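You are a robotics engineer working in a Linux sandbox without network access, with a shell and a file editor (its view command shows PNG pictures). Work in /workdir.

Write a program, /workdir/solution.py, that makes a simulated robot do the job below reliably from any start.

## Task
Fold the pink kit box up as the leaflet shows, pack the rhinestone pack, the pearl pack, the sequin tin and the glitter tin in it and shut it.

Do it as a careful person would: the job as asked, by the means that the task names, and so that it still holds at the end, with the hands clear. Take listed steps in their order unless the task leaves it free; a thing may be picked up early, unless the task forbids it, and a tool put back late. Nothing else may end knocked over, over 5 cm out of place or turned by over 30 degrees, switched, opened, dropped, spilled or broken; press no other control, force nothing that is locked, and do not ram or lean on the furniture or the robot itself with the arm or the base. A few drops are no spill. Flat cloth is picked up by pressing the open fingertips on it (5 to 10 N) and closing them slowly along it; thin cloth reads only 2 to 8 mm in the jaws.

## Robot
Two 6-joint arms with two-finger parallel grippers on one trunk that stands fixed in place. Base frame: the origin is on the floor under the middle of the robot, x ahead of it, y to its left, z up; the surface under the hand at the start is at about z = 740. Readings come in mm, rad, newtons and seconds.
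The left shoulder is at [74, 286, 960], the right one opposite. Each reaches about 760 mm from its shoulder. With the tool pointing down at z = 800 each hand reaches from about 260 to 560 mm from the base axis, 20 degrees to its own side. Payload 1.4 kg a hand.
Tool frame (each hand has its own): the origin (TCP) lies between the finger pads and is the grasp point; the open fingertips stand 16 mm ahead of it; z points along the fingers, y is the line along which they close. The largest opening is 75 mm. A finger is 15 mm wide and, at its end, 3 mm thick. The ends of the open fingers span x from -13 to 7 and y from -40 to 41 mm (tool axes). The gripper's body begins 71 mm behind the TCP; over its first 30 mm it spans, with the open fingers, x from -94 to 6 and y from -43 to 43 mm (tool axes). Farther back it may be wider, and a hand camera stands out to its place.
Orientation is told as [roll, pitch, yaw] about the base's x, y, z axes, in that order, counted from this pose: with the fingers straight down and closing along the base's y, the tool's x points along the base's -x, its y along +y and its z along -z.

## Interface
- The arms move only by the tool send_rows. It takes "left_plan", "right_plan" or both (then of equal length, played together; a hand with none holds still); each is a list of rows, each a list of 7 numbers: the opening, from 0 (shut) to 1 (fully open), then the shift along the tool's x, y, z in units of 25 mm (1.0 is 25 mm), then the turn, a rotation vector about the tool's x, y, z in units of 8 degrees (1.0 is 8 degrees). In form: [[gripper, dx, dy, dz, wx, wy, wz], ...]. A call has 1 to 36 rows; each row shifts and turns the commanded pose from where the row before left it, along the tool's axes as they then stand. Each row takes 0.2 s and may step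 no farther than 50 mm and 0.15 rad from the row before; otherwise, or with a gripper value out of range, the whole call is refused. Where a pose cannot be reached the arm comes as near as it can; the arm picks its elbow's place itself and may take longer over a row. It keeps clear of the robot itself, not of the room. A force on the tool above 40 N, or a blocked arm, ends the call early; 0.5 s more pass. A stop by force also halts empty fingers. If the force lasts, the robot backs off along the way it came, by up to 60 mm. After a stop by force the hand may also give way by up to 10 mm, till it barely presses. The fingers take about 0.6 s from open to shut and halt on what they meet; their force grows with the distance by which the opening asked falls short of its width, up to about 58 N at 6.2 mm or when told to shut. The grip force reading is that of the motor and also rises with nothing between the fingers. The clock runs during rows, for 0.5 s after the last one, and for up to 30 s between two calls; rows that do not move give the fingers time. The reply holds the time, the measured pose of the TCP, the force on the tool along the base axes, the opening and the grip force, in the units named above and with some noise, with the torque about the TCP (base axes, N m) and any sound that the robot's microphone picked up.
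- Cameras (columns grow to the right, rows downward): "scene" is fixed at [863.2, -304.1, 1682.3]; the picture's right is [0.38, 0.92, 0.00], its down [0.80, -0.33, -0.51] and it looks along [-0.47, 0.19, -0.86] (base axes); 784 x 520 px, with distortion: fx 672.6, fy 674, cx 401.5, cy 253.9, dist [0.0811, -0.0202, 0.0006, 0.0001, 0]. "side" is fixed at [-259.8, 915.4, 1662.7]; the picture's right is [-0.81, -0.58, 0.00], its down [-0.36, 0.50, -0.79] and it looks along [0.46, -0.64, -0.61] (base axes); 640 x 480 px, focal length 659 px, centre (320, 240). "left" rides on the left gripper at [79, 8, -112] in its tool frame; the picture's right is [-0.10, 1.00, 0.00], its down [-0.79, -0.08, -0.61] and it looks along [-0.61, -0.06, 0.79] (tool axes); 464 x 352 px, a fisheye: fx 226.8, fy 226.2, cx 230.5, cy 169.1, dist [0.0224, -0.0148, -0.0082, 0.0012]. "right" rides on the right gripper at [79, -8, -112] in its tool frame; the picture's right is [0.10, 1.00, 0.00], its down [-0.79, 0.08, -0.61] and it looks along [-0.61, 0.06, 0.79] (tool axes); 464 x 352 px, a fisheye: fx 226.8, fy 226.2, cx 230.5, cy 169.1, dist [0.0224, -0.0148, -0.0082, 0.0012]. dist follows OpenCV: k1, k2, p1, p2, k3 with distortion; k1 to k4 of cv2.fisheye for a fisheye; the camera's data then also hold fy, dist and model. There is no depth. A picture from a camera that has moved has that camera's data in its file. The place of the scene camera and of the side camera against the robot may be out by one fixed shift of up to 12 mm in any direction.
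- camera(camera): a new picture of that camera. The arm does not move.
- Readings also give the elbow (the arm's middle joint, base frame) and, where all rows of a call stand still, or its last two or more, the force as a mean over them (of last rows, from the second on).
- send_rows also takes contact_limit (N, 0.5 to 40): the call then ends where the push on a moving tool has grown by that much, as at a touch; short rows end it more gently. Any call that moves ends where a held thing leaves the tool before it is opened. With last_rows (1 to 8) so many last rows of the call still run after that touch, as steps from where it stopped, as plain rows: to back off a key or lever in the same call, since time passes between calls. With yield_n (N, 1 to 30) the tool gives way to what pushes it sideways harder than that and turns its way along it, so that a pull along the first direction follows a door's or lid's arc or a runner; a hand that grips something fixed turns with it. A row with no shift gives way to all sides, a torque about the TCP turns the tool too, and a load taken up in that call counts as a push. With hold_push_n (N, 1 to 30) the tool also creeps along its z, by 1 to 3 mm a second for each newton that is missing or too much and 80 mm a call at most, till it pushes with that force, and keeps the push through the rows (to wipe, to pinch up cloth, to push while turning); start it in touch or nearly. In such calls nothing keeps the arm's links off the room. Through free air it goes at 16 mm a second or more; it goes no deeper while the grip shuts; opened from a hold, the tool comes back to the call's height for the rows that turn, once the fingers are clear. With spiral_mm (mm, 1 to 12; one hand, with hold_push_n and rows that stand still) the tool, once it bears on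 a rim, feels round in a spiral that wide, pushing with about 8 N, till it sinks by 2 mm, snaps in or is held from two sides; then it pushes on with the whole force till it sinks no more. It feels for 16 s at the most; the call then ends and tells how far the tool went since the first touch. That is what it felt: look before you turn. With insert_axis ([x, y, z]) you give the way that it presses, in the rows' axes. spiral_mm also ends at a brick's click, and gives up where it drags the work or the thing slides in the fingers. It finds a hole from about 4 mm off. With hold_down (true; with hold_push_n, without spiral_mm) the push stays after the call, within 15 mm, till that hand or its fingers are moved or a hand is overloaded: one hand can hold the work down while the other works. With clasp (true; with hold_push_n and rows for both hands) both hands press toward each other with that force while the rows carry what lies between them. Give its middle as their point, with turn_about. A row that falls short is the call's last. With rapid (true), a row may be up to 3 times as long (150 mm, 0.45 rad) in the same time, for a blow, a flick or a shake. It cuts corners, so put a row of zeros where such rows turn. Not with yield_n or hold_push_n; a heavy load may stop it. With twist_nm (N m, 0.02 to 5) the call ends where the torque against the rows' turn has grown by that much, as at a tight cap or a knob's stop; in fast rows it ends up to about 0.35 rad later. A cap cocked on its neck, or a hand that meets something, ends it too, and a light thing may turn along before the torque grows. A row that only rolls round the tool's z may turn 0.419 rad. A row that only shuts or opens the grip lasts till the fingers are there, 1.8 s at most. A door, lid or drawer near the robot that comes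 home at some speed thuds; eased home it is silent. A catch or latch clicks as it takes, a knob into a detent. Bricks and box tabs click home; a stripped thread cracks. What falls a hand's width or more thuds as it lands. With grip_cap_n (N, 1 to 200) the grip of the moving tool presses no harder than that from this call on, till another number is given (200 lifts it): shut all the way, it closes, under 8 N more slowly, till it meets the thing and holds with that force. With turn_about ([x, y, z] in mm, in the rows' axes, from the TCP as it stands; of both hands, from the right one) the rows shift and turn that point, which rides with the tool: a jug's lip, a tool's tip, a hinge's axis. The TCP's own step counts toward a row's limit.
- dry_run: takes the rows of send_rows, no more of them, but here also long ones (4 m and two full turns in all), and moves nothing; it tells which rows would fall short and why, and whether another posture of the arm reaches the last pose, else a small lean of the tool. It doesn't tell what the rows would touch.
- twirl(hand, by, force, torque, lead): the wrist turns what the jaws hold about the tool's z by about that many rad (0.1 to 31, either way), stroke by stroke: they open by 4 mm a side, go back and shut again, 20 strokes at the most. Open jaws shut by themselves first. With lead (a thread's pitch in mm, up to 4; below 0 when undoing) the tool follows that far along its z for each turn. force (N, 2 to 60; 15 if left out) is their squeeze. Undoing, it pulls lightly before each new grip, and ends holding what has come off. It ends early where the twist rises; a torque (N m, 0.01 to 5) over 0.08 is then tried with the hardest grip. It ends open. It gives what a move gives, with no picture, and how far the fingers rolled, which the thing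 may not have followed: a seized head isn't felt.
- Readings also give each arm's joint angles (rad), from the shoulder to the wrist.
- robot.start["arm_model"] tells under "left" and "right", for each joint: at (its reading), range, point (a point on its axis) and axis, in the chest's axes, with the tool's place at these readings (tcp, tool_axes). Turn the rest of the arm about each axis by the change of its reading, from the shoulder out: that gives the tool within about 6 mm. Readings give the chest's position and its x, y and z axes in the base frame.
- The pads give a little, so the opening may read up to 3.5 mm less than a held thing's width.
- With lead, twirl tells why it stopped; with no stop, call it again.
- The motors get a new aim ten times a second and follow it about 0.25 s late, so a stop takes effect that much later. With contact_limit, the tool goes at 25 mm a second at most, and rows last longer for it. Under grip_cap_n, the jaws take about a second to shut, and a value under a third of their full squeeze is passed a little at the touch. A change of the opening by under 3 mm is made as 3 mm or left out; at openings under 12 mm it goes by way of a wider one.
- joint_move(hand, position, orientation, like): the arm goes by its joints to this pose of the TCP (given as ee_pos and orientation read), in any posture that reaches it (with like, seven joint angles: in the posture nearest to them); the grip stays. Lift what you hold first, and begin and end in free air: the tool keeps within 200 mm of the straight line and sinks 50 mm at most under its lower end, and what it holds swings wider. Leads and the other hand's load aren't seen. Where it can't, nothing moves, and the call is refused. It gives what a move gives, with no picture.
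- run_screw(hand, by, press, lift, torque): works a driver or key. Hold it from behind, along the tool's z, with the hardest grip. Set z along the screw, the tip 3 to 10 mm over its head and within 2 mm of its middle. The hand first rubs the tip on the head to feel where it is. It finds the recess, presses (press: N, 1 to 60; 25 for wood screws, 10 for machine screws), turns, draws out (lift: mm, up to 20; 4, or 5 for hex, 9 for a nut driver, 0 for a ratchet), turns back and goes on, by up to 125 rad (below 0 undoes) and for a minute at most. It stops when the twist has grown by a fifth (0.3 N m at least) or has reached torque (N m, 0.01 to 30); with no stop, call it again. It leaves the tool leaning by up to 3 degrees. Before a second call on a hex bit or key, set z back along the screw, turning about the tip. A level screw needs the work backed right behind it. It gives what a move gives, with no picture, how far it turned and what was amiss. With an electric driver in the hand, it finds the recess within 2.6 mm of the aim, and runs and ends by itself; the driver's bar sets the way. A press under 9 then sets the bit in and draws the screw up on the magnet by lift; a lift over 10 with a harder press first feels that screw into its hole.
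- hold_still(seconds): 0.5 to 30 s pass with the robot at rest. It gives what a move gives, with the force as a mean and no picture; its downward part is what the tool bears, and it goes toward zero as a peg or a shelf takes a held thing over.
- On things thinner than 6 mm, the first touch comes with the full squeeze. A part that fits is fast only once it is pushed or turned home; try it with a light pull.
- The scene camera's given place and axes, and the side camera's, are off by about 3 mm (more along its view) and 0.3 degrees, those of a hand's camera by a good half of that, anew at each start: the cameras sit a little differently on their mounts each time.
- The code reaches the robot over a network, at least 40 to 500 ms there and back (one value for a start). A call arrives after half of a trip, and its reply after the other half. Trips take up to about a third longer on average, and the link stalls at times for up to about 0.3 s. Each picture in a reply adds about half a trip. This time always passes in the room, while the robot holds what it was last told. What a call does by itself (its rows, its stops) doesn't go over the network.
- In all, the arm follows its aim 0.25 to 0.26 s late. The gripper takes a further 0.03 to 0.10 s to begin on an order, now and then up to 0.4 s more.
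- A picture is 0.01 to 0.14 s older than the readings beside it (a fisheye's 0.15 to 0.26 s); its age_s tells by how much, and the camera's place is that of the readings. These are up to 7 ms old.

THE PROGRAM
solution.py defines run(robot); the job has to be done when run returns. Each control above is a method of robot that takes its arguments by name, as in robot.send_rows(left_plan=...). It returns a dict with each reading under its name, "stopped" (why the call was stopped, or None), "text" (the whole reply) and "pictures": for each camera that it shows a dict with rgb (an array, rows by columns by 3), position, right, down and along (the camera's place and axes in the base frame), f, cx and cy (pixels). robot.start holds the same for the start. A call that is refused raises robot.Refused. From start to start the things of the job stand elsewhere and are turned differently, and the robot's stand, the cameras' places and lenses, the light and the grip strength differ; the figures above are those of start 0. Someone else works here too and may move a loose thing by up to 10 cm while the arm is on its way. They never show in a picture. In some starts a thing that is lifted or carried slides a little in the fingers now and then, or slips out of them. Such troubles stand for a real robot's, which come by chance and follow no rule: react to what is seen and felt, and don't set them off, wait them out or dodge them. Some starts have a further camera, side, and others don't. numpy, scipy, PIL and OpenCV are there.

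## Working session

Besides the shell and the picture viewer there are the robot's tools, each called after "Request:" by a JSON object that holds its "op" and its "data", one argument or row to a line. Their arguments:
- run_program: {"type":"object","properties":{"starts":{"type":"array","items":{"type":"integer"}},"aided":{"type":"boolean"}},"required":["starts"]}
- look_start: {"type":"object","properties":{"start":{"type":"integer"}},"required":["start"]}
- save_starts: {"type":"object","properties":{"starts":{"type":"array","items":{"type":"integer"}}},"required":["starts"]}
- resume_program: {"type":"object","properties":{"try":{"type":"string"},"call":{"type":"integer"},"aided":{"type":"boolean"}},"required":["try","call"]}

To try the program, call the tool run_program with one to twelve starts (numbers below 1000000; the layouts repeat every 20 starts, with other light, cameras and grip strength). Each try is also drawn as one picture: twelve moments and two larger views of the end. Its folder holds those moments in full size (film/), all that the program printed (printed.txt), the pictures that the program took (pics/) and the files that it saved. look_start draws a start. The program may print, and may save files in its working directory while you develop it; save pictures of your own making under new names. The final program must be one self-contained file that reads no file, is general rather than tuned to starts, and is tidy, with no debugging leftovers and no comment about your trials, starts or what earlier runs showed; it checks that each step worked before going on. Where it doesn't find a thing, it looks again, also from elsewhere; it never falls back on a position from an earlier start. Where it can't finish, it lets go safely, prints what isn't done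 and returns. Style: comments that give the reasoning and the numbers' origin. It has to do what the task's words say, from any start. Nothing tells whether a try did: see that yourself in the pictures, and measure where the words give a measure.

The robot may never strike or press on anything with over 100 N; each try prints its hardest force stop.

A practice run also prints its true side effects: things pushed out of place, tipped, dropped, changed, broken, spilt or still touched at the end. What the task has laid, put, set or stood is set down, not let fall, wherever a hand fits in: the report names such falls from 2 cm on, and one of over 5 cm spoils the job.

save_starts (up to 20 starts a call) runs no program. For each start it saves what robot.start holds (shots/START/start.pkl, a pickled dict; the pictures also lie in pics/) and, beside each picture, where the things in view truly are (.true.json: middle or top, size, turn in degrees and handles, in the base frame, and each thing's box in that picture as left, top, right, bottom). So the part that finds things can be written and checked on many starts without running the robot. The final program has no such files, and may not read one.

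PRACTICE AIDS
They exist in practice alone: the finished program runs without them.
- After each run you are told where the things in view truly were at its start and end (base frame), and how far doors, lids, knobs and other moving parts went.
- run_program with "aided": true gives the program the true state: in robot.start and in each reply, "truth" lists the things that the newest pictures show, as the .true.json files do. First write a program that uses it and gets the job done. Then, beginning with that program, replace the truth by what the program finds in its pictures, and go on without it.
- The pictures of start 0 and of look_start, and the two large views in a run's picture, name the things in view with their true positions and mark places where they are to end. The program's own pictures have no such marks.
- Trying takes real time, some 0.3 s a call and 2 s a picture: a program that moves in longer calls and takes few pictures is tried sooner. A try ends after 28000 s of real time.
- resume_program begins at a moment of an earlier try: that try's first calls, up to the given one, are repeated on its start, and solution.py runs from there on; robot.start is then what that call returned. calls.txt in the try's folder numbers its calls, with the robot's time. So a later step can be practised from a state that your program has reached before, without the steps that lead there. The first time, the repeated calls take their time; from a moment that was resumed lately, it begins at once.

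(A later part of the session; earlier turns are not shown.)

```bash
cd /workdir && cat src/08_start* src/09_drag* src/10_flaps*
```

```text
# ---------------------------------------------------------------- getting ready

def find_blank(rig):
    """Finds the blank and the board. The fixed cameras' poses are fitted to the blank, which thus sets the frame."""
    views = [rig.prepare(camera, rig.robot.start["pictures"][camera]) for camera in rig.eyes]
    rig.box = search_box(views, Box(shift([400, 100, LEVEL])), 300, 90)
    rig.board = search_board(views, rig.box)
    for tried in tries(3, "the blank is not seen"):
        for arm in rig.arms:  # out of the cameras' way, and elsewhere each time
            rig.travel(arm, pose(lean(180), [300 - 30 * tried, arm.side * (400 + 50 * tried) + 30, 930 + 30 * tried]))
        views = rig.fixed_views()
        rig.box, share = fit_box(search_box(views, Box(shift([400, 100, LEVEL])), 300, 90), views, [], 30, (12, 6, 3, 2))
        if share > 0.55:
            rig.eyes = {camera: view.T for camera, view in zip(rig.eyes, views)}
            rig.board = search_board(views, rig.box)
            for thing in rig.things:
                thing.find(views, rig.board, rig.box)
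            return


def shoot(rig, arm):
    """Adds what a picture of the flat blank tells about this arm's errors."""
    view = rig.view(arm.hand)
    expected, view.doubt = view.given, (20, 0.06)
    for search_first in (False, True):
        view.T = expected
        view.given = rig.box.T @ inv(search_box([view], rig.box, 70, 15).T) @ expected if search_first else expected
        _, share = fit_box(rig.box, [view], [], 0.01, (30, 20, 12, 6, 3, 2, 2))
        if share > 0.7 and len(view.edges(rig.box)["at"]) > 80:
            arm.shots.append((arm.motors, arm.way, view.T @ inv(arm.mount), pose_weight(view, rig.box, arm.mount)))
            return arm.calibrate()


def calibrate(rig, arm):
    """Shows the hand's camera the blank from postures like those of the work; high up while the errors are unknown."""
    other, draw = rig.other(arm), np.random.default_rng(0).uniform
    rig.park(other)
    for _ in tries(20, f"the {arm.hand} hand's camera does not see the blank"):
        if len(arm.shots) >= 11:
            return
        with rig.recovering():
            # The fixed cameras tell whether the blank has stayed. If so, their noise is not taken over.
            before = rig.box
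            for _ in tries(500, "no posture to look from"):
                p = app(rig.box.T, [draw(-130, 130), draw(-170, 250 if arm.side > 0 else 100), 150 if len(arm.shots) < 3 else draw(55, 110)])
                azimuth = heading(p - arm.foot)
                G = pose(lean(azimuth + 180 + draw(-80, 80), azimuth + draw(-70, 70), draw(0, 45)), p)
                q, spare = arm.ik(G)
                if spare > 0.2 and min(rig.room(arm, *arm.balls(q, 75)), rig.mutual(arm, q, 75, other.q, 75)) > 40:
                    break
            rig.travel(arm, G, floor=800)
            rig.look()
            distance, angle = gap(before.T, rig.box.T)
            if distance < 3 and angle < 0.015:
                rig.box = before
            shoot(rig, arm)


def find_thing(rig, thing):
    """Looks for it with the fixed cameras, then from above the box and from along the board."""
    rig.park(*rig.arms)
    if thing.find(rig.look(), rig.board, rig.box):
        return
    for point in [app(rig.board, [0, v, 0]) for v in (-240, -420)] + [rig.box.T[:3, 3], app(rig.board, [0, 250, 0])]:
        with rig.recovering():
            if thing.find([rig.peer(point, 300 * Z)] + rig.fixed_views(), rig.board, rig.box):
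                return
    raise Failed(f"the {thing.name} is not seen")


def get_ready(rig):
    find_blank(rig)
    for arm in (rig.right, rig.left):
        calibrate(rig, arm)
    for thing in rig.things:
        if thing.T is None:
            find_thing(rig, thing)


# ---------------------------------------------------------------- holding and sliding the box

SIDES = ["left side", "right side"]
ROLLS = [0, -10, 10, -20, 20, -30, 30]


def jaws_at(F, y, flip, roll, tilt, width, x, z):
    """The jaws across a crease F, with the tip of the inner pad at (x, y, z).

    Tilt leans the fingers to point outward, roll leans them along the crease, flip turns the hand round."""
    y, flip, roll, tilt, width, x, z = np.broadcast_arrays(y, flip, roll, tilt, width, x, z)
    upright = lean(90 * flip)
    R = spin(1, -np.radians(tilt)) @ spin(0, np.radians(roll)) @ upright
    corner = np.where(roll == 0, -2.5, np.where(roll * flip < 0, 5, -10))  # the lowest place on the fingertip's end
    tip = np.stack([corner, -np.sign(upright[..., 0, 1]) * width / 2, 16 + 0 * corner], -1)
    return F @ pose(R, np.stack([x, y, z], -1) - (R @ tip[..., None])[..., 0])


def side_grips(rig, arm, box, name, then, places, height=18):
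    """Ways to take a side by its faces, and then to give the box each of these motions and the side each angle."""
    F = box.crease(name)
    v, flip, roll = grid(places, [1, -1], ROLLS)
    upright = jaws_at(F, v * np.sign(F[:3, 1] @ box.T[:3, 1]), flip, roll, 0, 0, 0, height)
    G = [motion @ hinged(F, angle - 90) @ upright for motion, angle in [(np.eye(4), box.angles[name])] + then]
    G = np.stack([G[0] @ shift(-50 * Z)] + G, 1)
    reach = arm.ik(G[:, -1] @ shift(-55 * Z))[1]  # to draw back at the end
    cost = 0.1 * abs(roll) + 0.1 * abs(v - places[0]) + 500 * short(reach, 0.08)
    return rig.ways(arm, G, cost, 28, [box], [[name] * len(v)], but=[name, "base"], near=slice(2))


def plan_drag(rig, T):
    """The box is slid by a side that is up, with that side 2 mm off the board. The grip is above what is packed."""
    box, ways = rig.box, []
    motions = [shift(2 * Z) @ between(box.T, T, t) @ inv(box.T) for t in (0, 0.5, 1)] + [T @ inv(box.T)]
    for arm, name in itertools.product(rig.arms, SIDES):
        if box.angles[name] > 55:
            ways += side_grips(rig, arm, box, name, [(motion, box.angles[name]) for motion in motions], [0, 25, -25], 24)[:1]
    return best(ways, "slide the box there")


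def drag(rig, T):
    way = plan_drag(rig, T)
    rig.park(rig.other(way.arm))
    rig.grip(way)
    for G in way.poses[2:]:
        way.arm.to(G, 8)
    rig.play()
    way.arm.to(shift(-way.arm.lag() * [1, 1, 0]) @ way.arm.goal, 4)  # friction has held it back
    rig.play()
    way.arm.q_goal = way.arm.q
    rig.box = Box(T, rig.box.angles)
    rig.release(way.arm, way.width)
    rig.look([rig.view(way.arm.hand)])


def sites(rig, middle):
    """Places on the board to which the box can slide without meeting anything, the nearest to the middle first."""
    box = rig.box
    skew = heading(rig.board[:3, 0])  # the box may also turn from the board's way toward the robot's
    u, v, yaw = grid(np.arange(-75, 76, 15), np.arange(-300, 161, 15), np.arange(min(0, -skew) - 10, max(0, -skew) + 15, 10))
    T = rig.board @ pose(spin(2, np.radians(yaw)), np.column_stack([u, v, 0 * u]))
    T = T[np.argsort(np.linalg.norm(T[:, :2, 3] - middle, axis=1) + 2 * abs(yaw + skew) + abs(yaw))]
    shape = Box(np.eye(4), box.angles)
    corners = app(T, np.vstack(list(shape.outlines().values())))
    raised = np.where(corners[..., 2] > LEVEL + 20, corners[..., 0], np.inf)
    T = T[(app(inv(rig.board), corners)[..., 0].max(1) < BOARD[0] + 22) & (raised.min(1) > 185)]  # the leaflet and the trunk
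    loose = [app(thing.T, thing.corners[::2] * [1, 1, 0]) for thing in rig.things if thing.T is not None and thing.in_box is None]
    points = np.vstack(loose + [np.zeros(3)])
    for site in T:
        room = shape.room(app(inv(between(box.T, site, np.linspace(0, 1, 9))), points), np.full(len(points), 9))
        if room.min() > min(12, room[0] - 1):
            yield site


def score(plan, box):
    try:
        return plan(box).score
    except Failed:
        return np.inf


def choose_site(rig, plan, middle=(400, 80), good=14):
    """The score of the place at which the plan works best, and that place: None if the box had better stay."""
    found = [(score(plan, rig.box), None)]
    for site in itertools.islice(sites(rig, middle), 300) if max(rig.box.angles[name] for name in SIDES) > 55 else []:
        if found[-1][0] < good or len(found) > 12:
            break
        if (there := score(plan, Box(site, rig.box.angles))) < np.inf:
            with contextlib.suppress(Failed):
                found.append((there + 0.2 * plan_drag(rig, site).score, site))
    return min(found, key=lambda place: place[0] + (0 if place[1] is None else 8))


def bring(rig, plan, middle=(400, 80), good=14):
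    """The plan's way, after the box has been slid to a better place for it if need be."""
    if choose_site(rig, plan, middle, good)[1] is not None:
        rig.park(*rig.arms)
        views = rig.look()
        for thing in rig.things:  # someone may have moved them
            if thing.in_box is None:
                thing.find(views, rig.board, rig.box)
        if (site := choose_site(rig, plan, middle, good)[1]) is not None:
            drag(rig, site)
    return plan(rig.box)


# ---------------------------------------------------------------- the sides, the lid's wings and its flap

# A crease springs back to about 0.6 of the angle at which it was held for some seconds.
# Each flap: its length, where along the crease it can be pinched, the angle it is to keep, the first and the last
# angle that it is bent to.
# A side that leans out lifts its front ear into the inner wall's way, and the wings must pass inside the sides.
Flap = collections.namedtuple("Flap", "length places rest peaks")
FLAPS = {"left side": Flap(53, [0, -28, 28, -55, 55], 83, (156, 162)),  # any farther, the walls would bend its ears back
         "right side": Flap(53, [0, -28, 28, -55, 55], 83, (156, 162)),
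         "left lid wing": Flap(45.5, [-10, 5, -25], 87, (152, 172)),
         "right lid wing": Flap(45.5, [10, -5, 25], 87, (152, 172)),
         "lid flap": Flap(46.3, [0, -15, 15], 63, (114, 122))}
PIN = 22  # N on the inner fingertip: less lets the blank creep, and the robot stops at 40
STEEP = 34  # from this angle on, a flap's edge slides up a pad that closes on it (friction 0.6)
LEAD = 103  # mm that the command may run ahead of the hand before the robot takes the arm for blocked


def profile(length, angle):
    """A flap seen along its crease: points up its outer face, and last the inner corner of its edge."""
    along, across = polar(1, angle), polar(1.5, angle + 90)
    return np.vstack([np.outer(np.linspace(0, length, 50), along) - across, length * along + across])


def pin_depth(length, angle):
    """How far inside the crease the inner fingertip stands: close for lifting, far in to leave room for bending over."""
    return min(14 if angle < 20 else 20 if angle < STEEP else 58, 68 - profile(length, angle)[:, 0].max())


def plan_pinch(rig, box, name, gently=False):
    flap, F, angle = FLAPS[name], box.crease(name), box.angles[name]
    depth = pin_depth(flap.length, angle)
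    tops = [17] if gently or angle < 3.5 else [36, 30, 24] if angle < STEEP else [32, 26, 20]  # how far the hand tilts
    y, flip, roll, top = grid(flap.places, [1, -1], [0, -12, 12, -24, 24], tops)
    steps = [(-2, 75, -depth, 1.5), (top, 55 if angle < 20 else 15, -depth, 4), (top, 75, -depth, 4), (0, 75, -min(depth, 25), 80)]
    G = np.stack([jaws_at(F, y, flip, roll, tilt, width, x, z) for tilt, width, x, z in steps], 1)
    # The board has to back the inner fingertip, and the outer one too while that gropes for a low edge.
    backed = inside(rig.board, app(F, np.column_stack([0 * y + (flap.length if angle < 8 else -depth), y, 0 * y])))
    k, ways = np.flatnonzero(backed > 14), []
    for arm in rig.arms if len(k) else []:
        arm.touch = TIP
        q = arm.ik(G[k])[0][:, :3]
        pressing = q + arm.give(q, -18 * Z)
        spare = np.minimum(pressing - arm.limits[:, 0], arm.limits[:, 1] - pressing).min((1, 2))
        turn = np.abs(q[:, 0, 5] - arm.q_goal[5]) if gap(arm.goal, F)[0] < 200 else 0
        slips = np.array([rig.slips[name, arm.hand, *choice] for choice in zip(flip[k], roll[k])])
        # A low edge slips off a fingertip that leans far along it, since only a corner of the pad gets down to it.
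        cost = (0.2 * abs(roll[k]) + 25 * (angle < 7.5) * (abs(roll[k]) > 12) + 2 * slips + 0.02 * abs(y[k] - flap.places[0]) + 0.7 * (max(tops) - top[k]) + 300 * short(spare, 0.06) + turn
                + 1.5 * short(LEAD, arm.lead(q[:, 1], -(PIN if angle < 25 else 18) * Z)) + 0.2 * short(70, arm.lead(q[:, 0], -PIN * Z)))
        ways += rig.ways(arm, G[k], cost, 75, [box], [y[k], flip[k], roll[k], top[k]], but=[name, PANELS[name][0]], push=PIN)[:1]
    return best(ways, f"pinch the {name}")


def plan_flap(rig, box, name):
    """The hardest of the pinches that this flap still needs."""
    angles = [box.angles[name]] + [angle for angle in (10, 30, 70) if angle > box.angles[name] + 5]
    return max((plan_pinch(rig, box.folded({name: angle}), name) for angle in angles), key=lambda way: way.score)


class Pinch:
    """One hand folds a flap: its inner fingertip pins the card down, and the hand tilts and closes about that tip.

    The card is too light to stay down while a crease bends, so the same hand has to hold it."""

    def __init__(self, rig, name, slips=0):
        # A low edge sits on the very end of the pad. If it has slipped off, it is lifted less far and from lower down.
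        self.gently = rig.box.angles[name] < 3.5 or rig.box.angles[name] < 12 and slips % 3 > 0
        way = plan_pinch(rig, rig.box, name, self.gently)
        self.rig, self.name, self.arm = rig, name, way.arm
        self.last_tilt = way.choice[3] - 5 * (self.gently and slips % 3 == 2)
        self.y, self.flip, self.roll, self.top = way.choice
        self.F, self.length, self.angle = rig.box.crease(name), FLAPS[name].length, rig.box.angles[name]
        self.depth = pin_depth(self.length, self.angle)
        edge = profile(self.length, self.angle)
        self.tilt = -2.3 - 0.6 * min(slips, 3) if edge[-2, 1] < 6 else 0  # the outer tip goes down to the board
        self.width = min(72, self.depth + edge[:, 0].max())
        self.inner_tip = app(inv(self.at(0, 75, 0)), app(self.F, [0, self.y, 0]))

    def at(self, tilt, width, depth, up=0):
        return jaws_at(self.F, self.y, self.flip, self.roll, tilt, width, -depth, self.heel(tilt) + up)

    @staticmethod
    def heel(tilt):
        """The pad's tip rises as the finger, 3 mm thick, rolls on to its back."""
        return 1.5 + 3 * max(0, math.sin(math.radians(tilt)))

    def in_jaws(self, angle, tilt):
        """The flap's profile as (across the jaws, up the pads) from the inner fingertip."""
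        return (profile(self.length, angle) - [-self.depth, self.heel(tilt)]) @ spin(2, math.radians(tilt))[:2, :2]

    def press(self, G, step, share, **more):
        """Queues a move with the card pinned. The share is that of the inner finger in bearing the push."""
        arm = self.arm
        arm.touch = self.inner_tip * [1, share * self.width / 75, 1]
        return arm.to(G, step, -Z * PIN * min(1, LEAD / arm.lead(arm.ik(G)[0], -PIN * Z)), **more)

    def hover(self, G):
        distance, angle = gap(self.arm.goal, G)
        if distance < 170 and angle < 0.6 and self.arm.goal[2, 3] > LEVEL + 75:
            with contextlib.suppress(Failed):
                self.arm.to(G, 20, grip=75)
        if not self.arm.queue:
            self.rig.park(self.rig.other(self.arm))
            self.rig.travel(self.arm, G, 75)
        self.rig.play()

    def inspect(self):
        """From straight above, a low flap's angle hardly shows, so a second picture is taken from its inner side."""
        views = []
        for depths in ((130, 90), (min(self.depth, 25),)):
            depth = next((depth for depth in depths if self.rig.ways(
                self.arm, self.at(0, 75, depth, 75)[None, None], np.zeros(1), 75, [self.rig.box], [])), None)
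            if depth is not None:
                self.hover(self.at(0, 75, depth, 75))
                views.append(self.rig.view(self.arm.hand))
        self.rig.look(views, any_angle(self.name))

    def lift(self):
        """The outer pad grips the flap's edge by friction and carries it up as the hand tilts."""
        arm, start = self.arm, self.angle
        edge = self.in_jaws(self.angle, self.tilt)[-2]
        for _ in range(6):  # the jaws follow no step under 3 mm
            self.width -= 3.05
            self.press(self.at(self.tilt, self.width + 1, self.depth - 1), 3, 0.7, grip=self.width, rows=2).to()
            self.rig.play()
            if arm.squeeze >= 9.5:
                break
        bite, weak = edge[0] - self.width, 0
        for self.tilt in np.linspace(self.tilt, self.last_tilt, math.ceil((self.last_tilt - self.tilt) / 5) + 1)[1:]:
            while self.in_jaws(self.angle, self.tilt)[-2, 1] < max(0, edge[1]) and self.angle < 110:
                self.angle += 0.5
            # The squeeze fades as the flap rises, but closing would knock a low edge off the pad.
            needed = self.in_jaws(self.angle, self.tilt)[-2, 0] - bite
            if not self.gently and (needed < self.width - 2.5 and arm.squeeze < 12 or arm.squeeze < 6.5):
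                self.width = max(8, min(needed, self.width - 3.05))
            self.press(self.at(self.tilt, self.width + 1, self.depth - 1), 30, 1, grip=self.width, rows=2).to(rows=3 if self.tilt > 12 else 1)
            self.rig.play()
            weak = weak + 1 if arm.squeeze < 2 else 0
            if weak == 2 and start < 20 or self.gently and arm.squeeze < 6.3:
                break
        while start >= 20 and self.in_jaws(self.angle, self.tilt)[-2, 0] > self.width + 3:  # the edge has slid up the pad
            self.angle += 1

    def bend_over(self, peak):
        """The outer finger pushes the flap's face over, toward the inner one."""
        start, first_tilt, peak = self.angle, self.tilt, max(self.angle + 1, min(peak, 110 + 1.25 * self.depth))
        for angle in np.linspace(start, peak, math.ceil((peak - start) / 6) + 1)[1:]:
            tilt = np.interp(angle, [start, max(105, start + 25)], [first_tilt, self.top])
            if angle > 110:  # the outer fingertip must stay on the flap
                tilt = min(tilt, heading(self.in_jaws(angle, 0)[31]))
            flap = self.in_jaws(angle, tilt)
            if flap[:, 0].min() < 2:
                break
            self.angle, self.tilt, self.width = angle, tilt, flap[flap[:, 1] > -0.5, 0].max()
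            self.press(self.at(tilt, self.width, self.depth), 20, np.interp(angle, [120, 170], [1, 0]), grip=self.width)
        self.rig.play()

    def fold(self, peak, hold):
        rig, arm, start = self.rig, self.arm, self.angle
        opening = min(75, self.width + 9)
        self.hover(self.at(self.tilt, opening, self.depth, 75))
        arm.to(self.at(self.tilt, opening, self.depth, 60), 15, grip=opening).to(self.at(self.tilt, opening, self.depth, 7), 12)
        arm.to(self.at(self.tilt, opening, self.depth, -5), 3).to(rows=2)  # a push that meets nothing would swing the wrist
        self.press(self.at(self.tilt, opening, self.depth), 3, 0.15 if self.tilt < 0 else 1)
        with contextlib.suppress(Stopped):  # the way out is the same, and the next look tells what was gained
            if start < STEEP:
                self.lift()
            if start >= STEEP or start >= 20 and arm.squeeze < 5.5:
                self.bend_over(peak)
            if start > 12 or arm.squeeze > 2:
                rig.wait(hold)
        rig.box = rig.box.folded({self.name: max(start, min(0.6 * self.angle, 0.65 * (self.angle - 11)))})
        # The flap springs back against the outer finger, so the card stays pinned until the jaws are open.
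        tilt = min(30, max(self.tilt, 25) if self.angle > 140 else self.tilt)
        arm.touch = self.inner_tip
        arm.to(self.at(tilt, self.width, self.depth), 10, -10 * Z).to(self.at(tilt, 75, self.depth), 10, grip=75, rows=2)
        arm.to(self.at(min(tilt, 15), 75, self.depth, 8), 12, 0 * Z).toward(self.at(0, 75, min(self.depth, 25), 75), 15)
        rig.play()


def raise_flap(rig, name):
    """Pinch by pinch, since each one takes the flap some 40 degrees beyond where it then stays."""
    flap, bends, slips, before, pinch = FLAPS[name], 0, 0, -9, None
    for _ in tries(30, f"the {name} does not stay up"):
        with rig.recovering():
            if rig.box.angles[name] < STEEP or score(lambda box: plan_pinch(rig, box, name), rig.box) == np.inf:
                bring(rig, lambda box: plan_flap(rig, box, name), good=16 if rig.box.angles[name] < 3.5 else 30)
            Pinch(rig, name).inspect()
            if rig.box.angles[name] >= flap.rest - 2 * max(0, bends - 2):
                return
            slips, before = slips + 1 if rig.box.angles[name] < before + 2.5 else 0, rig.box.angles[name]
            if slips:
                rig.slips[name, pinch.arm.hand, pinch.flip, pinch.roll] += 1
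            pinch = Pinch(rig, name, slips)
            peak = min(flap.peaks[0] + 5 * max(0, bends - 1), flap.peaks[1])
            bends += pinch.angle > flap.rest - 20
            pinch.fold(peak, 7 + 2 * bends)


def raise_sides(rig):
    """The handier side first: once it is up, the box can be slid by it."""
    for name in sorted(SIDES, key=lambda name: score(lambda box: plan_flap(rig, box, name), rig.box)):
        raise_flap(rig, name)
```

```bash
cd /workdir && cat src/11_front* && cat lk.py && cat devw.py mk.sh
```

```text
# ---------------------------------------------------------------- the ears and the front wall

EARS = ["left back ear", "right back ear", "left front ear", "right front ear"]
FRONT = ["front wall", "wall top", "inner wall"]
LOCKED = dict(zip(FRONT, (89.5, 80.5, 98.5)))
FRONT_STATES = [LOCKED] + [dict(zip(FRONT, (wall, *rest))) for wall in np.arange(0, 91, 3.0)
                           for rest in ((1, 1), (10, 4), (20, 6), (35, 10), (50, 12), (45, 35), (35, 70), (50, 60))]
# The shut fingers' outline, up to the height of a wall, in tool axes.
FINGERS = np.array([[x, s * (3 + 0.25 * (16 - z)), z] for x_low, z in ((-10, 16), (-13, 10), (-16, 4), (-20, -3), (-25, -9), (-30, -15), (-36, -21))
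                    for x in (5, x_low) for s in (1, -1)])


def leans(arm, point, turns, tilts):
    """Tool axes for working at this point, with the turn and the lean of each."""
    turn, toward, by = grid(turns, np.arange(-90, 91, 30), tilts)
    k, azimuth = (by > 0) | (toward == 0), heading(point - arm.foot)
    return lean(azimuth + 180 + turn[k], azimuth + toward[k], by[k]), turn[k], by[k]


def standing(R, points):
    """The poses in which the shut fingertips, with these axes, stand on these points."""
    corners = np.array([[x, y, 16] for x in (-10, 5) for y in (-3, 3)]) @ np.swapaxes(R, 1, 2)
    weight = np.exp(2 * (corners[..., 2:].min(1, keepdims=True) - corners[..., 2:]))  # the lowest corners count
    return pose(R, points - (corners * weight).sum(1) / weight.sum(1))


def pins(rig, arm, boxes):
    """Ways to pin the blank to the board with the shut fingertips, on the parts that still lie flat."""
    points = app(boxes[0].T, [(u, s * v, 1.5) for s in (1, -1) for u, v in ((0, 175), (-55, 175), (55, 175), (0, 115), (0, 60))])
    points = points[inside(rig.board, points) > 10]
    R, turn, by = leans(arm, boxes[0].T[:3, 3], np.arange(-90, 91, 30), [0, 12, 24, 36, 48])
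    i, j = grid(np.arange(len(R)), np.arange(len(points)))
    G = np.stack([standing(R[i], points[j] + z * Z) for z in (60, 8, 0)], 1)
    return rig.ways(arm, G, (0.15 * by + (by / 20) ** 2 + 0.01 * abs(turn))[i], 0, boxes, [], push=16)


def ear_poses(F, R, follow, angles):
    """The shut fingers against an ear's outer face, 44 mm from its crease F, leaned by follow to point at that face.

    Also how far the fingers overhang their tips. Pushed high up, the side would give way inward and jam the ear on the floor."""
    poses, overhang = [], 0
    for angle in angles:
        along, across = (F[:3, ::2] @ polar(1, angle + more) for more in (0, 90))
        axes = rot(np.cross(across, Z), follow) @ R
        outline = (FINGERS - TIP) @ np.swapaxes(axes, 1, 2)
        tip = F[:3, 3] + 44 * along
        height = np.interp(angle, [0, 55, 90, 130], [8, 22, 22, 11])  # a finger that does not rise drags the ear down
        tip = tip + Z * (LEVEL + height - tip[2] - outline[..., 2].min(1, keepdims=True))
        low = outline[..., 2] - outline[..., 2].min(1, keepdims=True) < 56 - height  # the part that is below the ear's upper edge
        ahead = np.where(low, (tip[:, None] + outline - F[:3, 3]) @ across, -99).max(1)
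        poses.append(pose(axes, tip - np.outer(ahead + 1.5, unit(across * [1, 1, 0])) - axes @ TIP))
        ahead = outline @ unit(across * [1, 1, 0])
        overhang += max(0, math.cos(math.radians(angle))) * short(ahead[:, :4].max(1), ahead[:, -4:].max(1) + 5)
    return np.stack(poses, 1), overhang / 4


def plan_ear(rig, box, name, peak):
    F, pairs = box.crease(name), []
    for arm in rig.arms:
        R, turn, by = leans(arm, F[:3, 3], np.arange(-105, 106, 21), [0, 12, 24, 36])
        i, follow = grid(np.arange(len(R)), [0, 11, 22])
        G, overhang = ear_poses(F, R[i], follow, np.linspace(box.angles[name] - 16, peak, 12))
        G = np.concatenate([shift(58 * Z) @ G[:, :1], G], 1)
        cost = 1.5 * overhang + 0.2 * by[i] + 0.01 * abs(turn[i]) + 500 * short(arm.ik(shift(62 * Z) @ G[:, 6])[1], 0.08)
        if pushers := rig.ways(arm, G, cost, 0, [box, box.folded({PANELS[name][0]: 90})], [overhang, follow], but=[name]):
            pairs += rig.pairs(pushers, pins(rig, rig.other(arm), [box, box.folded({name: 90})]))
    return best(pairs, f"fold the {name}")


def fold_ear(rig, name):
    """An ear that stays under 87 degrees stands in the way of its wall, so it is bent nearly flat against its side."""
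    side, bends = PANELS[name][0], 0
    for tried in tries(7, f"the {name} does not stay in"):
        with rig.recovering():
            if tried:
                point = app(rig.box.crease(name), [0, 0, 20])
                rig.look([rig.peer(point, 220 * Z + 60 * rig.box.crease(name)[:3, 0])], any_angle(side, 50, 96), any_angle(name))
                if rig.box.angles[name] >= 89 - 2 * bends:
                    return
            way = bring(rig, lambda box: plan_ear(rig, box, name, 162 + 3 * bends), good=32)
            arm, holder = way.arm, way.holder.arm
            rig.park(arm)
            rig.travel(holder, way.holder.poses[0], 0)
            holder.to(way.holder.poses[1], 15).to(way.holder.poses[2], 4, -3 * Z).to(push=-16 * Z)
            rig.play()
            rig.travel(arm, way.poses[0], 0)
            arm.to(way.poses[1], 12).to()
            for i, force in enumerate(np.linspace(1.6, 0.4, 11), 2):  # what the crease takes
                arm.to(way.poses[i], 6, force * unit((app(way.poses[i], TIP) - app(way.poses[i - 1], TIP)) * [1, 1, 0]))
                if i == 6:
                    rig.play()
                    if np.linalg.norm(arm.lag()) > 20:  # it has caught on the floor; from a fresh start it gets by
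                        break
            else:
                rig.play()
                rig.wait(8)
                rig.box, bends = rig.box.folded({name: 92}), bends + 1
            for G in way.poses[i - 1:min(5, i - 4):-1]:
                arm.to(G, 12, 0 * Z)
            arm.toward(shift(62 * Z) @ arm.goal, 15)
            rig.play()
            rig.release(holder, 0, 60)


def fold_ears(rig):
    for name in EARS:
        fold_ear(rig, name)


def look_at_front(rig):
    """From above the tray, both the outline of the front and the face of its inner wall show."""
    offset = rig.box.T[:3, :3] @ [-60, 50, 260]
    rig.look([rig.peer(app(rig.box.T, [0, -90, 20]), offset)], FRONT_STATES, *[any_angle(name, 50, 96) for name in SIDES])


def along_crease(rig, arm, box, name, path, width, but, **more):
    """Ways to take the inner fingertip across the middle of a crease. Each step of the path: x, z, tilt, opening."""
    flip, roll = grid([1, -1], ROLLS[:5])
    G = np.stack([jaws_at(box.crease(name), 0, flip, roll, tilt, opening, x, z) for x, z, tilt, opening in path], 1)
    return rig.ways(arm, G, 0.4 * abs(roll), width, [box], [flip, roll], but=but, **more)


def plan_raise(rig, box):
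    """One hand tips the blank up by a side, about the lid's end, so that a finger of the other gets under the front."""
    sweep = [(135, 75, -50, 0), (135, 26, -50, 0), (95, 26, -50, 0), (55, 32, -50, 0), (22, 42, -45, 0), (-4, 46, -38, 0)]
    pairs = []
    for arm in rig.arms:
        holders = []
        for name in SIDES:
            angle = min(box.angles[name], 75)
            then = [(rolled(box.T, 349, -7), angle), (np.eye(4), angle), (np.eye(4), 92)]
            holders += side_grips(rig, rig.other(arm), box, name, then, [45, 30, 0])
        workers = along_crease(rig, arm, box, "front wall", sweep, 0, FRONT + EARS[2:])
        pairs += rig.pairs(workers, sorted(holders, key=lambda way: way.score))
    return best(pairs, "raise the front wall")


def raise_front(rig):
    for tried in tries(5, "the front wall does not stay up"):
        with rig.recovering():
            if tried:
                look_at_front(rig)
                if rig.box.angles["front wall"] > 44 - 4 * tried:
                    return
            way = bring(rig, lambda box: plan_raise(rig, box), good=25)
            arm, holder, sweep, hold = way.arm, way.holder.arm, way.poses, way.holder.poses
            inward = rig.box.T[:3, 1]
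            rig.park(arm)
            rig.grip(way.holder)
            holder.to(hold[2], 8)
            rig.play()
            rig.travel(arm, sweep[0], 0)
            arm.to(sweep[1], 12).to(sweep[2], 8)
            rig.play()
            holder.to(hold[3], 6).to(push=-14 * Z - 1.5 * inward)
            rig.play()
            arm.to(sweep[3], 7, 1.5 * inward).to(sweep[4], 8, 2.5 * inward)
            rig.play()
            holder.to(hold[4], 5)
            arm.to(shift(np.clip(holder.lag() @ inward, 0, 15) * inward) @ sweep[5], 6)  # the blank gives way a little
            rig.play()
            rig.wait(6)
            rig.box = rig.box.folded(dict(zip(FRONT, (52, 8, 2))) | {way.holder.choice[0]: 80})
            arm.to(sweep[4], 8, 0 * Z).to(sweep[3], 8).to(sweep[2], 12).to(sweep[0], 15)
            rig.play()
            rig.release(holder, way.holder.width)


# The inner fingertip's way over the front wall and down its inner side, which takes the inner wall along:
# x and z from the crease, tilt, opening, then the push inward and down.
ROLL_OVER = [(-25, 72, -15, 65, 2, 2), (-34, 56, -10, 65, 2, 4), (-32, 42, -5, 55, 1, 6),
             (-29, 30, 0, 36, 0, 7), (-26, 12, 0, 30, 0, 7), (-16, 6, 0, 19, 0, 4)]


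def roll_path(box):
    """The steps that bring the front wall upright and the inner fingertip on to the inner wall, and the steps from there."""
    wall, top, inner = (box.angles[name] for name in FRONT)

    def on_inner_wall(distance):
        """With the front wall upright. A wall that already hangs down is passed over."""
        return polar(53, 90) + polar(7, 90 + top) + polar(distance, 90 + min(top + inner, 110))

    if top + inner < 75:  # the shut fingers push the whole front up by the inner wall
        p = on_inner_wall(20)
        radius, end = np.linalg.norm(p), max(96, heading(p) + 2)
        angles = np.linspace(min(wall, 70) - 14 + end - 96, end, 5)
        entry = [(*polar(130, angles[0] + 8), -50, 0)] + [(*polar(radius, a), np.clip(a - 92, -54, -22), 0) for a in angles]
        x, z = polar(radius, end)
        return entry, [(x, z, -22, 65, 1, 0)] + [step for step in ROLL_OVER if step[1] < z - 5]
    # A front that is curled already fits between the open jaws. The outer fingertip then keeps its wall upright.
    x = polar(53, wall)[0] - 61
    entry = [(x, 120, 0, 75), (x, 36, 0, 75), (-72, 42, 0, 75)]
    for p in (on_inner_wall(62) + [0, 12], on_inner_wall(30) + [0, 6]):
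        entry.append((*p, heading([3, 46] - p), min(75, np.linalg.norm([3, 46] - p))))
    return entry, ROLL_OVER[3:]


def plan_roll(rig, box, side):
    entry, steps = roll_path(box)
    path, pairs = entry + [step[:4] for step in steps] + [(-3.5, 85, 0, 35)], []
    for arm in rig.arms:
        workers = along_crease(rig, arm, box, "front wall", path, 45, FRONT + EARS[2:] + ["base"], push=10)
        pairs += rig.pairs(workers, side_grips(rig, rig.other(arm), box, side, [(np.eye(4), 89)], [45, 30, 0]))
    return best(pairs, "roll the inner wall over")


def straighten(rig, name):
    """Bending an ear pushes its side out. Pushed upright, the side comes back to the best angle that it has had."""
    def plan(box):
        return best([way for arm in rig.arms for way in side_grips(rig, arm, box, name, [(np.eye(4), 93)], [0, 30, -30])], f"grip the {name}")

    way = bring(rig, plan)
    rig.park(rig.other(way.arm))
    rig.grip(way)
    way.arm.to(way.poses[2], 5).to(push=-12 * Z)
    rig.play()
    rig.wait(4)
    rig.box = rig.box.folded({name: 80})
    rig.release(way.arm, way.width)


class Roll:
    """One hand rolls the inner wall over the ears and takes its tabs into the slots, while the other holds a side upright."""

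    def __init__(self, rig, side):
        self.rig, self.way = rig, bring(rig, lambda box: plan_roll(rig, box, side))
        self.arm, self.holder, self.F = self.way.arm, self.way.holder, rig.box.crease("front wall")

    def hold(self):
        """A stop of either arm also ends the holder's push."""
        if not self.holder.arm.push.any():
            self.holder.arm.to(self.holder.poses[2], 5).to(push=-12 * Z)
            with contextlib.suppress(Stopped):  # its grip alone will then do
                self.rig.play()

    def move(self, x, z, tilt, width, inward=0, down=0, step=6, rows=1, **options):
        """Goes on after a stop: the robot reports one when the inner wall snaps round, or when it may push no harder."""
        self.hold()
        G = jaws_at(self.F, 0, *self.way.choice, tilt, width, x, z)
        down = min(down, 20 * LEAD / self.arm.lead(self.arm.ik(G)[0], -20 * Z))
        self.arm.to(G, step, -inward * self.F[:3, 0] - down * Z, width, rows)
        with contextlib.suppress(Stopped):
            self.rig.play(**options)

    def over(self):
        rig, arm, more = self.rig, self.arm, 0
        entry, steps = roll_path(rig.box)
        rig.park(arm)
        rig.grip(self.holder)
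        self.hold()
        rig.travel(arm, self.way.poses[0], entry[0][3])
        for G, step in zip(self.way.poses[1:], entry[1:]):
            arm.to(G, 8, grip=step[3])
        for x, z, tilt, width, inward, down in steps:
            self.move(x, z, tilt, width, inward, down + more, rows=4)
            while arm.lag()[2] > 6 and down + more < 20:
                more += 3
                self.move(x, z, tilt, width, inward, down + more)
        self.move(-3.5, 6, 0, 0, 0, 3, step=3, rows=3)
        rig.wait(2)
        rig.box = rig.box.folded(LOCKED | dict.fromkeys(SIDES + EARS[2:], 89))

    def seat(self):
        """The tabs stand just above their slots. A light grip that slides down both walls takes them in, each with a click."""
        rig, arm = self.rig, self.arm
        for squeeze in (10, 7, 10, 14):
            if rig.clicks >= 2:
                break
            self.move(-10.5, 14, 0, 14, rows=3)
            self.move(-10.5, 38, 0, 14)
            self.move(-3.5, 38, 0, 0, rows=8, grip_cap_n=squeeze)
            self.move(-3.5, 22, 0, 0, 0, min(26, 5 + 1.2 * arm.squeeze), step=3)  # two pads at friction 0.6
            rig.wait(1)
            arm.to(push=0 * Z)
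        rig.release(arm, 30, 70)
        rig.release(self.holder.arm, self.holder.width)


def lock_front(rig):
    """Unlocked, the front wall springs back by 30 degrees or more, unless friction keeps it up; so the clicks count too."""
    sides = sorted(SIDES, key=rig.box.angles.get)  # the one that leans out more is held first
    for tried in tries(6, "the front wall does not lock"):
        with rig.recovering():
            if tried:
                look_at_front(rig)
                wall, top, inner = (rig.box.angles[name] for name in FRONT)
                if wall < 78:
                    rig.clicks = 0
                elif rig.clicks >= 2 or tried > 3 and top + inner > 150:
                    rig.box = rig.box.folded(LOCKED | dict.fromkeys(SIDES + EARS[2:], 89.5))
                    return
            if rig.box.angles["front wall"] < 28:
                raise_front(rig)
            held, free = sides[::-1] if tried % 2 else sides
            if rig.box.angles[free] < 81:
                straighten(rig, free)
            roll = Roll(rig, held)
            roll.over()
            roll.seat()


"""harness for looks.pkl: records(run), views(rec), true_box(rec), draw(view, box)"""
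import sys,glob,pickle,time,os
os.environ['OMP_NUM_THREADS']=os.environ['OPENBLAS_NUM_THREADS']='1'
exec(compile(''.join(open(f).read() for f in sorted(glob.glob('src/*.py'))),'final.py','exec'))
def records(run,kind='look'):
    f=open(f'runs/{run}/looks.pkl','rb')
    while True:
        try: r=pickle.load(f)
        except EOFError: return
        if r['kind']==kind: yield r
def views(r):
    out=[]
    for d in r['views']:
        v=View.__new__(View);v.__dict__.update(d);v.rgb=cv2.imdecode(d['jpg'],1)[...,::-1].copy();v.smooth=cv2.GaussianBlur(v.rgb.astype('f4'),(0,0),.7);v.fitT=v.T;v.T=v.given;out.append(v)
    return out
def true_box(r):
    t=r['truth']['pink kit box'];a={n:r['truth']['pink kit box '+n]['now'] for n in NAMES if 'now' in r['truth'].get('pink kit box '+n,{})}
    return Box(r['off']@pose(rot(Z,t['yaw']),t['centre'][:2]+[LEVEL]),a)
def relook(r,doubts=None,vs=None):
    rig=Rig.__new__(Rig);rig.box=Box(*r['before']);vs=vs or views(r);rig.fixed_views=lambda:[]
    rig.look(vs,*(r['doubts'] if doubts is None else doubts),**r['k']);return rig.box,vs
def draw(v,box=None,s=2):
    im=cv2.resize(v.rgb[...,::-1],None,fx=s,fy=s,interpolation=cv2.INTER_CUBIC)
    if box:
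        e=v.edges(box)
        for p,c in zip(e['pixel'],e['crease']): cv2.circle(im,tuple(np.int32((p+.5)*s*4-2)),5,(255,0,0) if c else(0,200,0),-1,cv2.LINE_AA,2)
    return im
def crop(v,box,mark=None,size=200,out=400,at=(0,0,20)):
    c=v.project(app(box.T,at))[0];s=out/size;im=draw(v,mark,s);return cv2.getRectSubPix(im,(out,out),tuple(map(float,(c+.5)*s)))
def sheet(ims,cols):
    ims=list(ims)
    while len(ims)%cols: ims.append(ims[0]*0)
    cv2.imwrite('v/a.png',np.vstack([np.hstack(ims[i:i+cols]) for i in range(0,len(ims),cols)]))
def sh(n): return ''.join(w[0] for w in n.split()) if n != 'lid' else 'lid'


# ================================================================ development wrapper
import sys, pickle, base64, traceback, time, copy
class Log:
    calls = 0; clock = 0.0; truth = {}; looks = []; n = 0; off = np.eye(4); rows = []; marks = 0; keys = {'clock', 'stopped', 'text', 'pictures', 'truth', 'chest position', 'chest axes'}
_print = print
def say(*x):
    with open('log.txt', 'a') as f: _print(f"[{Log.calls} {Log.clock:.0f}s]", *x, file=f)
    if str(x[0]).startswith(('GAVE', 'CRASH', 'ALL')): _print(f"[{Log.calls} {Log.clock:.0f}s]", *x)
if __name__ != '__main__': print = say
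def sh(n): return ''.join(w[0] for w in n.split()) if n != 'lid' else 'lid'
_call = Rig.call
def _logged(self, control, **k):
    Log.calls += 1
    try: r = _call(self, control, **k)
    except self.robot.Refused as e:
        say('REFUSED', control, str(e)[:160]); raise
    Log.clock = r.get('clock', Log.clock)
    for t in r.get('truth') or []: Log.truth[t['name']] = dict(t, call=Log.calls)
    if r.get('stopped'): say('STOP', str(r['stopped'])[:170], '@', '<'.join(f.name for f in traceback.extract_stack()[-3:-7:-1]))
    if control == 'send_rows' and not r.get('stopped') and max(np.linalg.norm(a.lag()) * (not a.queue) for a in self.arms) > 20:
        say('LAG', *[a.lag().round() for a in self.arms], '<'.join(f.name for f in traceback.extract_stack()[-3:-6:-1]), r['text'][:200] if 'reach' in r['text'] else '')
    for key in r:
        if key not in Log.keys and any(w in key.lower() for w in ('sound', 'hear', 'click')): say(key, str(r[key])[:100])
    if control != 'camera': Log.rows.append((Log.calls, control, [f.name for f in traceback.extract_stack()[-2:-7:-1]], r['clock'],
                     [dict(pose=a.pose, goal=a.goal, w=a.width, g=a.squeeze, push=a.sent[1], f=r[a.hand + '_force'], motors=a.motors, way=a.way) for a in self.arms]))
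    return r
Rig.call = _logged
def true_angles(since=0):
    return {n: Log.truth['pink kit box ' + n]['now'] for n in NAMES if 'now' in Log.truth.get('pink kit box ' + n, {}) and Log.truth['pink kit box ' + n]['call'] >= since}
def true_T():
    t = Log.truth.get('pink kit box'); return None if t is None else pose(rot(Z, t['yaw']), t['centre'][:2] + [LEVEL])
def pack_view(v): return dict({k: x for k, x in v.__dict__.items() if k not in ('rgb', 'smooth', 'pinkness')}, jpg=cv2.imencode('.jpg', v.rgb[..., ::-1], [1, 96, cv2.IMWRITE_JPEG_SAMPLING_FACTOR, cv2.IMWRITE_JPEG_SAMPLING_FACTOR_444])[1])
def keep(**d):
    with open('looks.pkl', 'ab') as f: pickle.dump(dict(d, call=Log.calls, truth=dict(Log.truth), off=Log.off), f)
_view = Rig.view; Log.views = []
def view_(self, c):
    v = _view(self, c); v.name = c; v.call = Log.calls; Log.views.append(v); return v
Rig.view = view_
_look = Rig.look
def look_(self, views=(), *doubts, **k):
    before = self.box; c0 = min([Log.calls] + [v.call for v in views]); n = len(Log.views)
    try: return _look(self, views, *doubts, **k)
    finally:
        named = list(dict.fromkeys(x for ch in doubts for x in ch[0])); ta = true_angles(c0); T = true_T(); Log.n += 1
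        keep(kind='look', n=Log.n, views=[pack_view(v) for v in list(views) + Log.views[n:]], before=(before.T, before.angles), after=(self.box.T, self.box.angles), doubts=doubts, k=k)
        Log.views.clear(); who = traceback.extract_stack()[-2].name
        if who != 'calibrate':
            s = f'L{Log.n} {who[:7]} ({self.box.T[0,3]:.0f},{self.box.T[1,3]:.0f},{heading(self.box.T[:3,0]):.0f})'
            if T is not None:
                D = inv(Log.off @ T) @ self.box.T; s += f' e({D[0,3]:.0f},{D[1,3]:.0f},{heading(D[:3,0]):.0f})'
                if Log.truth['pink kit box'].get('tilt', 0) > 1: s += f" TILT{Log.truth['pink kit box']['tilt']}"
            s += ''.join(f' {sh(x)}={self.box.angles[x]:.0f}/{ta.get(x, -1):.0f}' for x in named)
            s += ''.join(f' ({sh(x)} {self.box.angles[x]:.0f}/{a:.0f})' for x, a in ta.items() if x not in named and abs(a - self.box.angles[x]) > 7)
            say(s)
Rig.look = look_
_find = Thing.find
def find_(self, views, board, box):
    ok = _find(self, views, board, box); t = Log.truth.get(self.name); who = traceback.extract_stack()[-2].name
    keep(kind='find', name=self.name, views=[pack_view(v) for v in views], board=board, before=(box.T, box.angles), T=self.T, ok=ok)
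    if who not in ('find_blank', 'bring') or not ok:
        say('find', self.name[:5], who[:6], 'NO' if not ok else f'{self.T[:3,3].round()}' + ('' if not t else f" e{(self.T[:3,3]-app(Log.off,t['centre'])).round()} {(heading(self.T[:3,0])-t['yaw']+90)%180-90:.0f}"))
    return ok
Thing.find = find_
_shoot = shoot
def shoot(rig, arm):
    n = len(arm.shots); was = arm.pose; _shoot(rig, arm); v = Log.views[-1]
    keep(kind='shot', views=[pack_view(v)], before=(rig.box.T, rig.box.angles), ok=len(arm.shots) > n)
    Log.cal = getattr(Log, 'cal', '') + (' %.0f' % gap(was, arm.shots[-1][2])[0] if len(arm.shots) > n else ' x')
_fold = Pinch.fold
def fold_(p, *a):
    a0 = p.angle; c = Log.calls; _fold(p, *a)
    g = [round(r[4][p.arm.side < 0]['g']) for r in Log.rows if r[0] > c]
    say(f' pinch {sh(p.name)} {p.arm.hand[0]} y{p.y:.0f} f{p.flip} r{p.roll} t{p.top}: {a0:.0f}>{p.angle:.0f} g', ','.join(map(str, g[:-1])))
Pinch.fold = fold_
_drag, _bring = drag, bring
def drag(rig, T): say('drag to (%d,%d,%d)' % (*T[:2, 3], heading(T[:3, 0]))); _drag(rig, T)
def bring(rig, plan, *a, **k):
    w = _bring(rig, plan, *a, **k); f = traceback.extract_stack()[-2].name
    if f != 'raise_flap': say(f' plan {f}: {w.arm.hand[0]} {w.score:.0f}', *[c if isinstance(c, str) else round(c) for c in w.choice], *(w.holder.choice if w.holder else ''))
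    return w
def state(rig):
    return dict(arms=[a.__dict__ for a in rig.arms], things=[t.__dict__ for t in rig.things], box=(rig.box.T, rig.box.angles), board=rig.board, eyes=rig.eyes,
                more={k: v for k, v in rig.__dict__.items() if k not in ('robot', 'arms', 'left', 'right', 'things', 'box', 'board', 'eyes', 'holder', 'slips')}, off=Log.off, calls=Log.calls, n=Log.n)
def mark(rig, name):
    with contextlib.suppress(Exception): pickle.dump(dict(state(rig), name=name), open(f'ck_{Log.calls}.pkl', 'wb'))
    say('MARK', name, 'true:', ' '.join(f'{sh(n)}{a:.0f}' for n, a in true_angles().items() if a > 2))
def restore(robot, c):
    rig = Rig.__new__(Rig); rig.robot = robot; rig.arms = rig.left, rig.right = Arm.__new__(Arm), Arm.__new__(Arm); rig.things = kit(); rig.clicks = 0; rig.holder = None; rig.slips = collections.Counter()
    for o, d in zip(list(rig.arms) + rig.things, c['arms'] + c['things']): o.__dict__.update(d)
    rig.box = Box(*c['box']); rig.board = c['board']; rig.eyes = c['eyes']; rig.__dict__.update(c['more']); Log.off = c['off']; Log.calls = c['calls']; Log.n = c['n']
    return rig
CK = None; UNTIL = None; EXTRA = None
def run(robot):
    c = CK and min((pickle.loads(base64.b64decode(x)) for x in CK), key=lambda c: sum(np.abs(d['motors'] - np.array(robot.start[d['hand'] + '_joint angles'])[JOINTS]).sum() for d in c['arms'])); rig = restore(robot, c) if c else Rig(robot)
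    for t in robot.start.get('truth') or []: Log.truth[t['name']] = dict(t, call=0)
    names = [w for w, _ in STEPS]
    try:
        if EXTRA: return EXTRA(rig)
        for what, step in STEPS[names.index(c['name']) if c else 0:]:
            if what != names[0]: mark(rig, what)
            if what == UNTIL: break
            step(rig)
            if what == names[0]:
                if true_T() is not None: Log.off = shift(rig.box.T[:3, 3] - true_T()[:3, 3])
                say('cal', Log.cal, 'off', Log.off[:2, 3].round(), list(rig.eyes))
        else: say('ALL DONE')
    except Failed as trouble:
        say('GAVE UP', trouble); rig.let_go()
    except Exception:
        say('CRASH ' + ' '.join(f'{f.name}:{f.lineno}' for f in traceback.extract_tb(sys.exc_info()[2])) + ' ' + traceback.format_exc().split(chr(10))[-2])
    finally:
        pickle.dump(Log.rows, open('rows.pkl', 'wb'))
    with contextlib.suppress(Exception): rig.park(*rig.arms)
    with contextlib.suppress(Exception): rig.fixed_views(); mark(rig, 'end')
#!/bin/bash
# usage: mk.sh [extra.py|-] [checkpoint.pkl ...] ; UNTIL='step name' ; mk.sh final -> clean program
cat src/*.py > final.py
if [ "$1" = final ]; then cp final.py solution.py; else
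cat final.py devw.py > solution.py
[ -n "$1" -a "$1" != - ] && cat $1 >> solution.py
shift
if [ -n "$1" ]; then echo "CK=[" >> solution.py; for c in "$@"; do echo "'$(base64 -w0 $c)'," >> solution.py; done; echo "]" >> solution.py; fi
[ -n "$UNTIL" ] && echo "UNTIL='$UNTIL'" >> solution.py
fi
python3 -m py_compile solution.py
```

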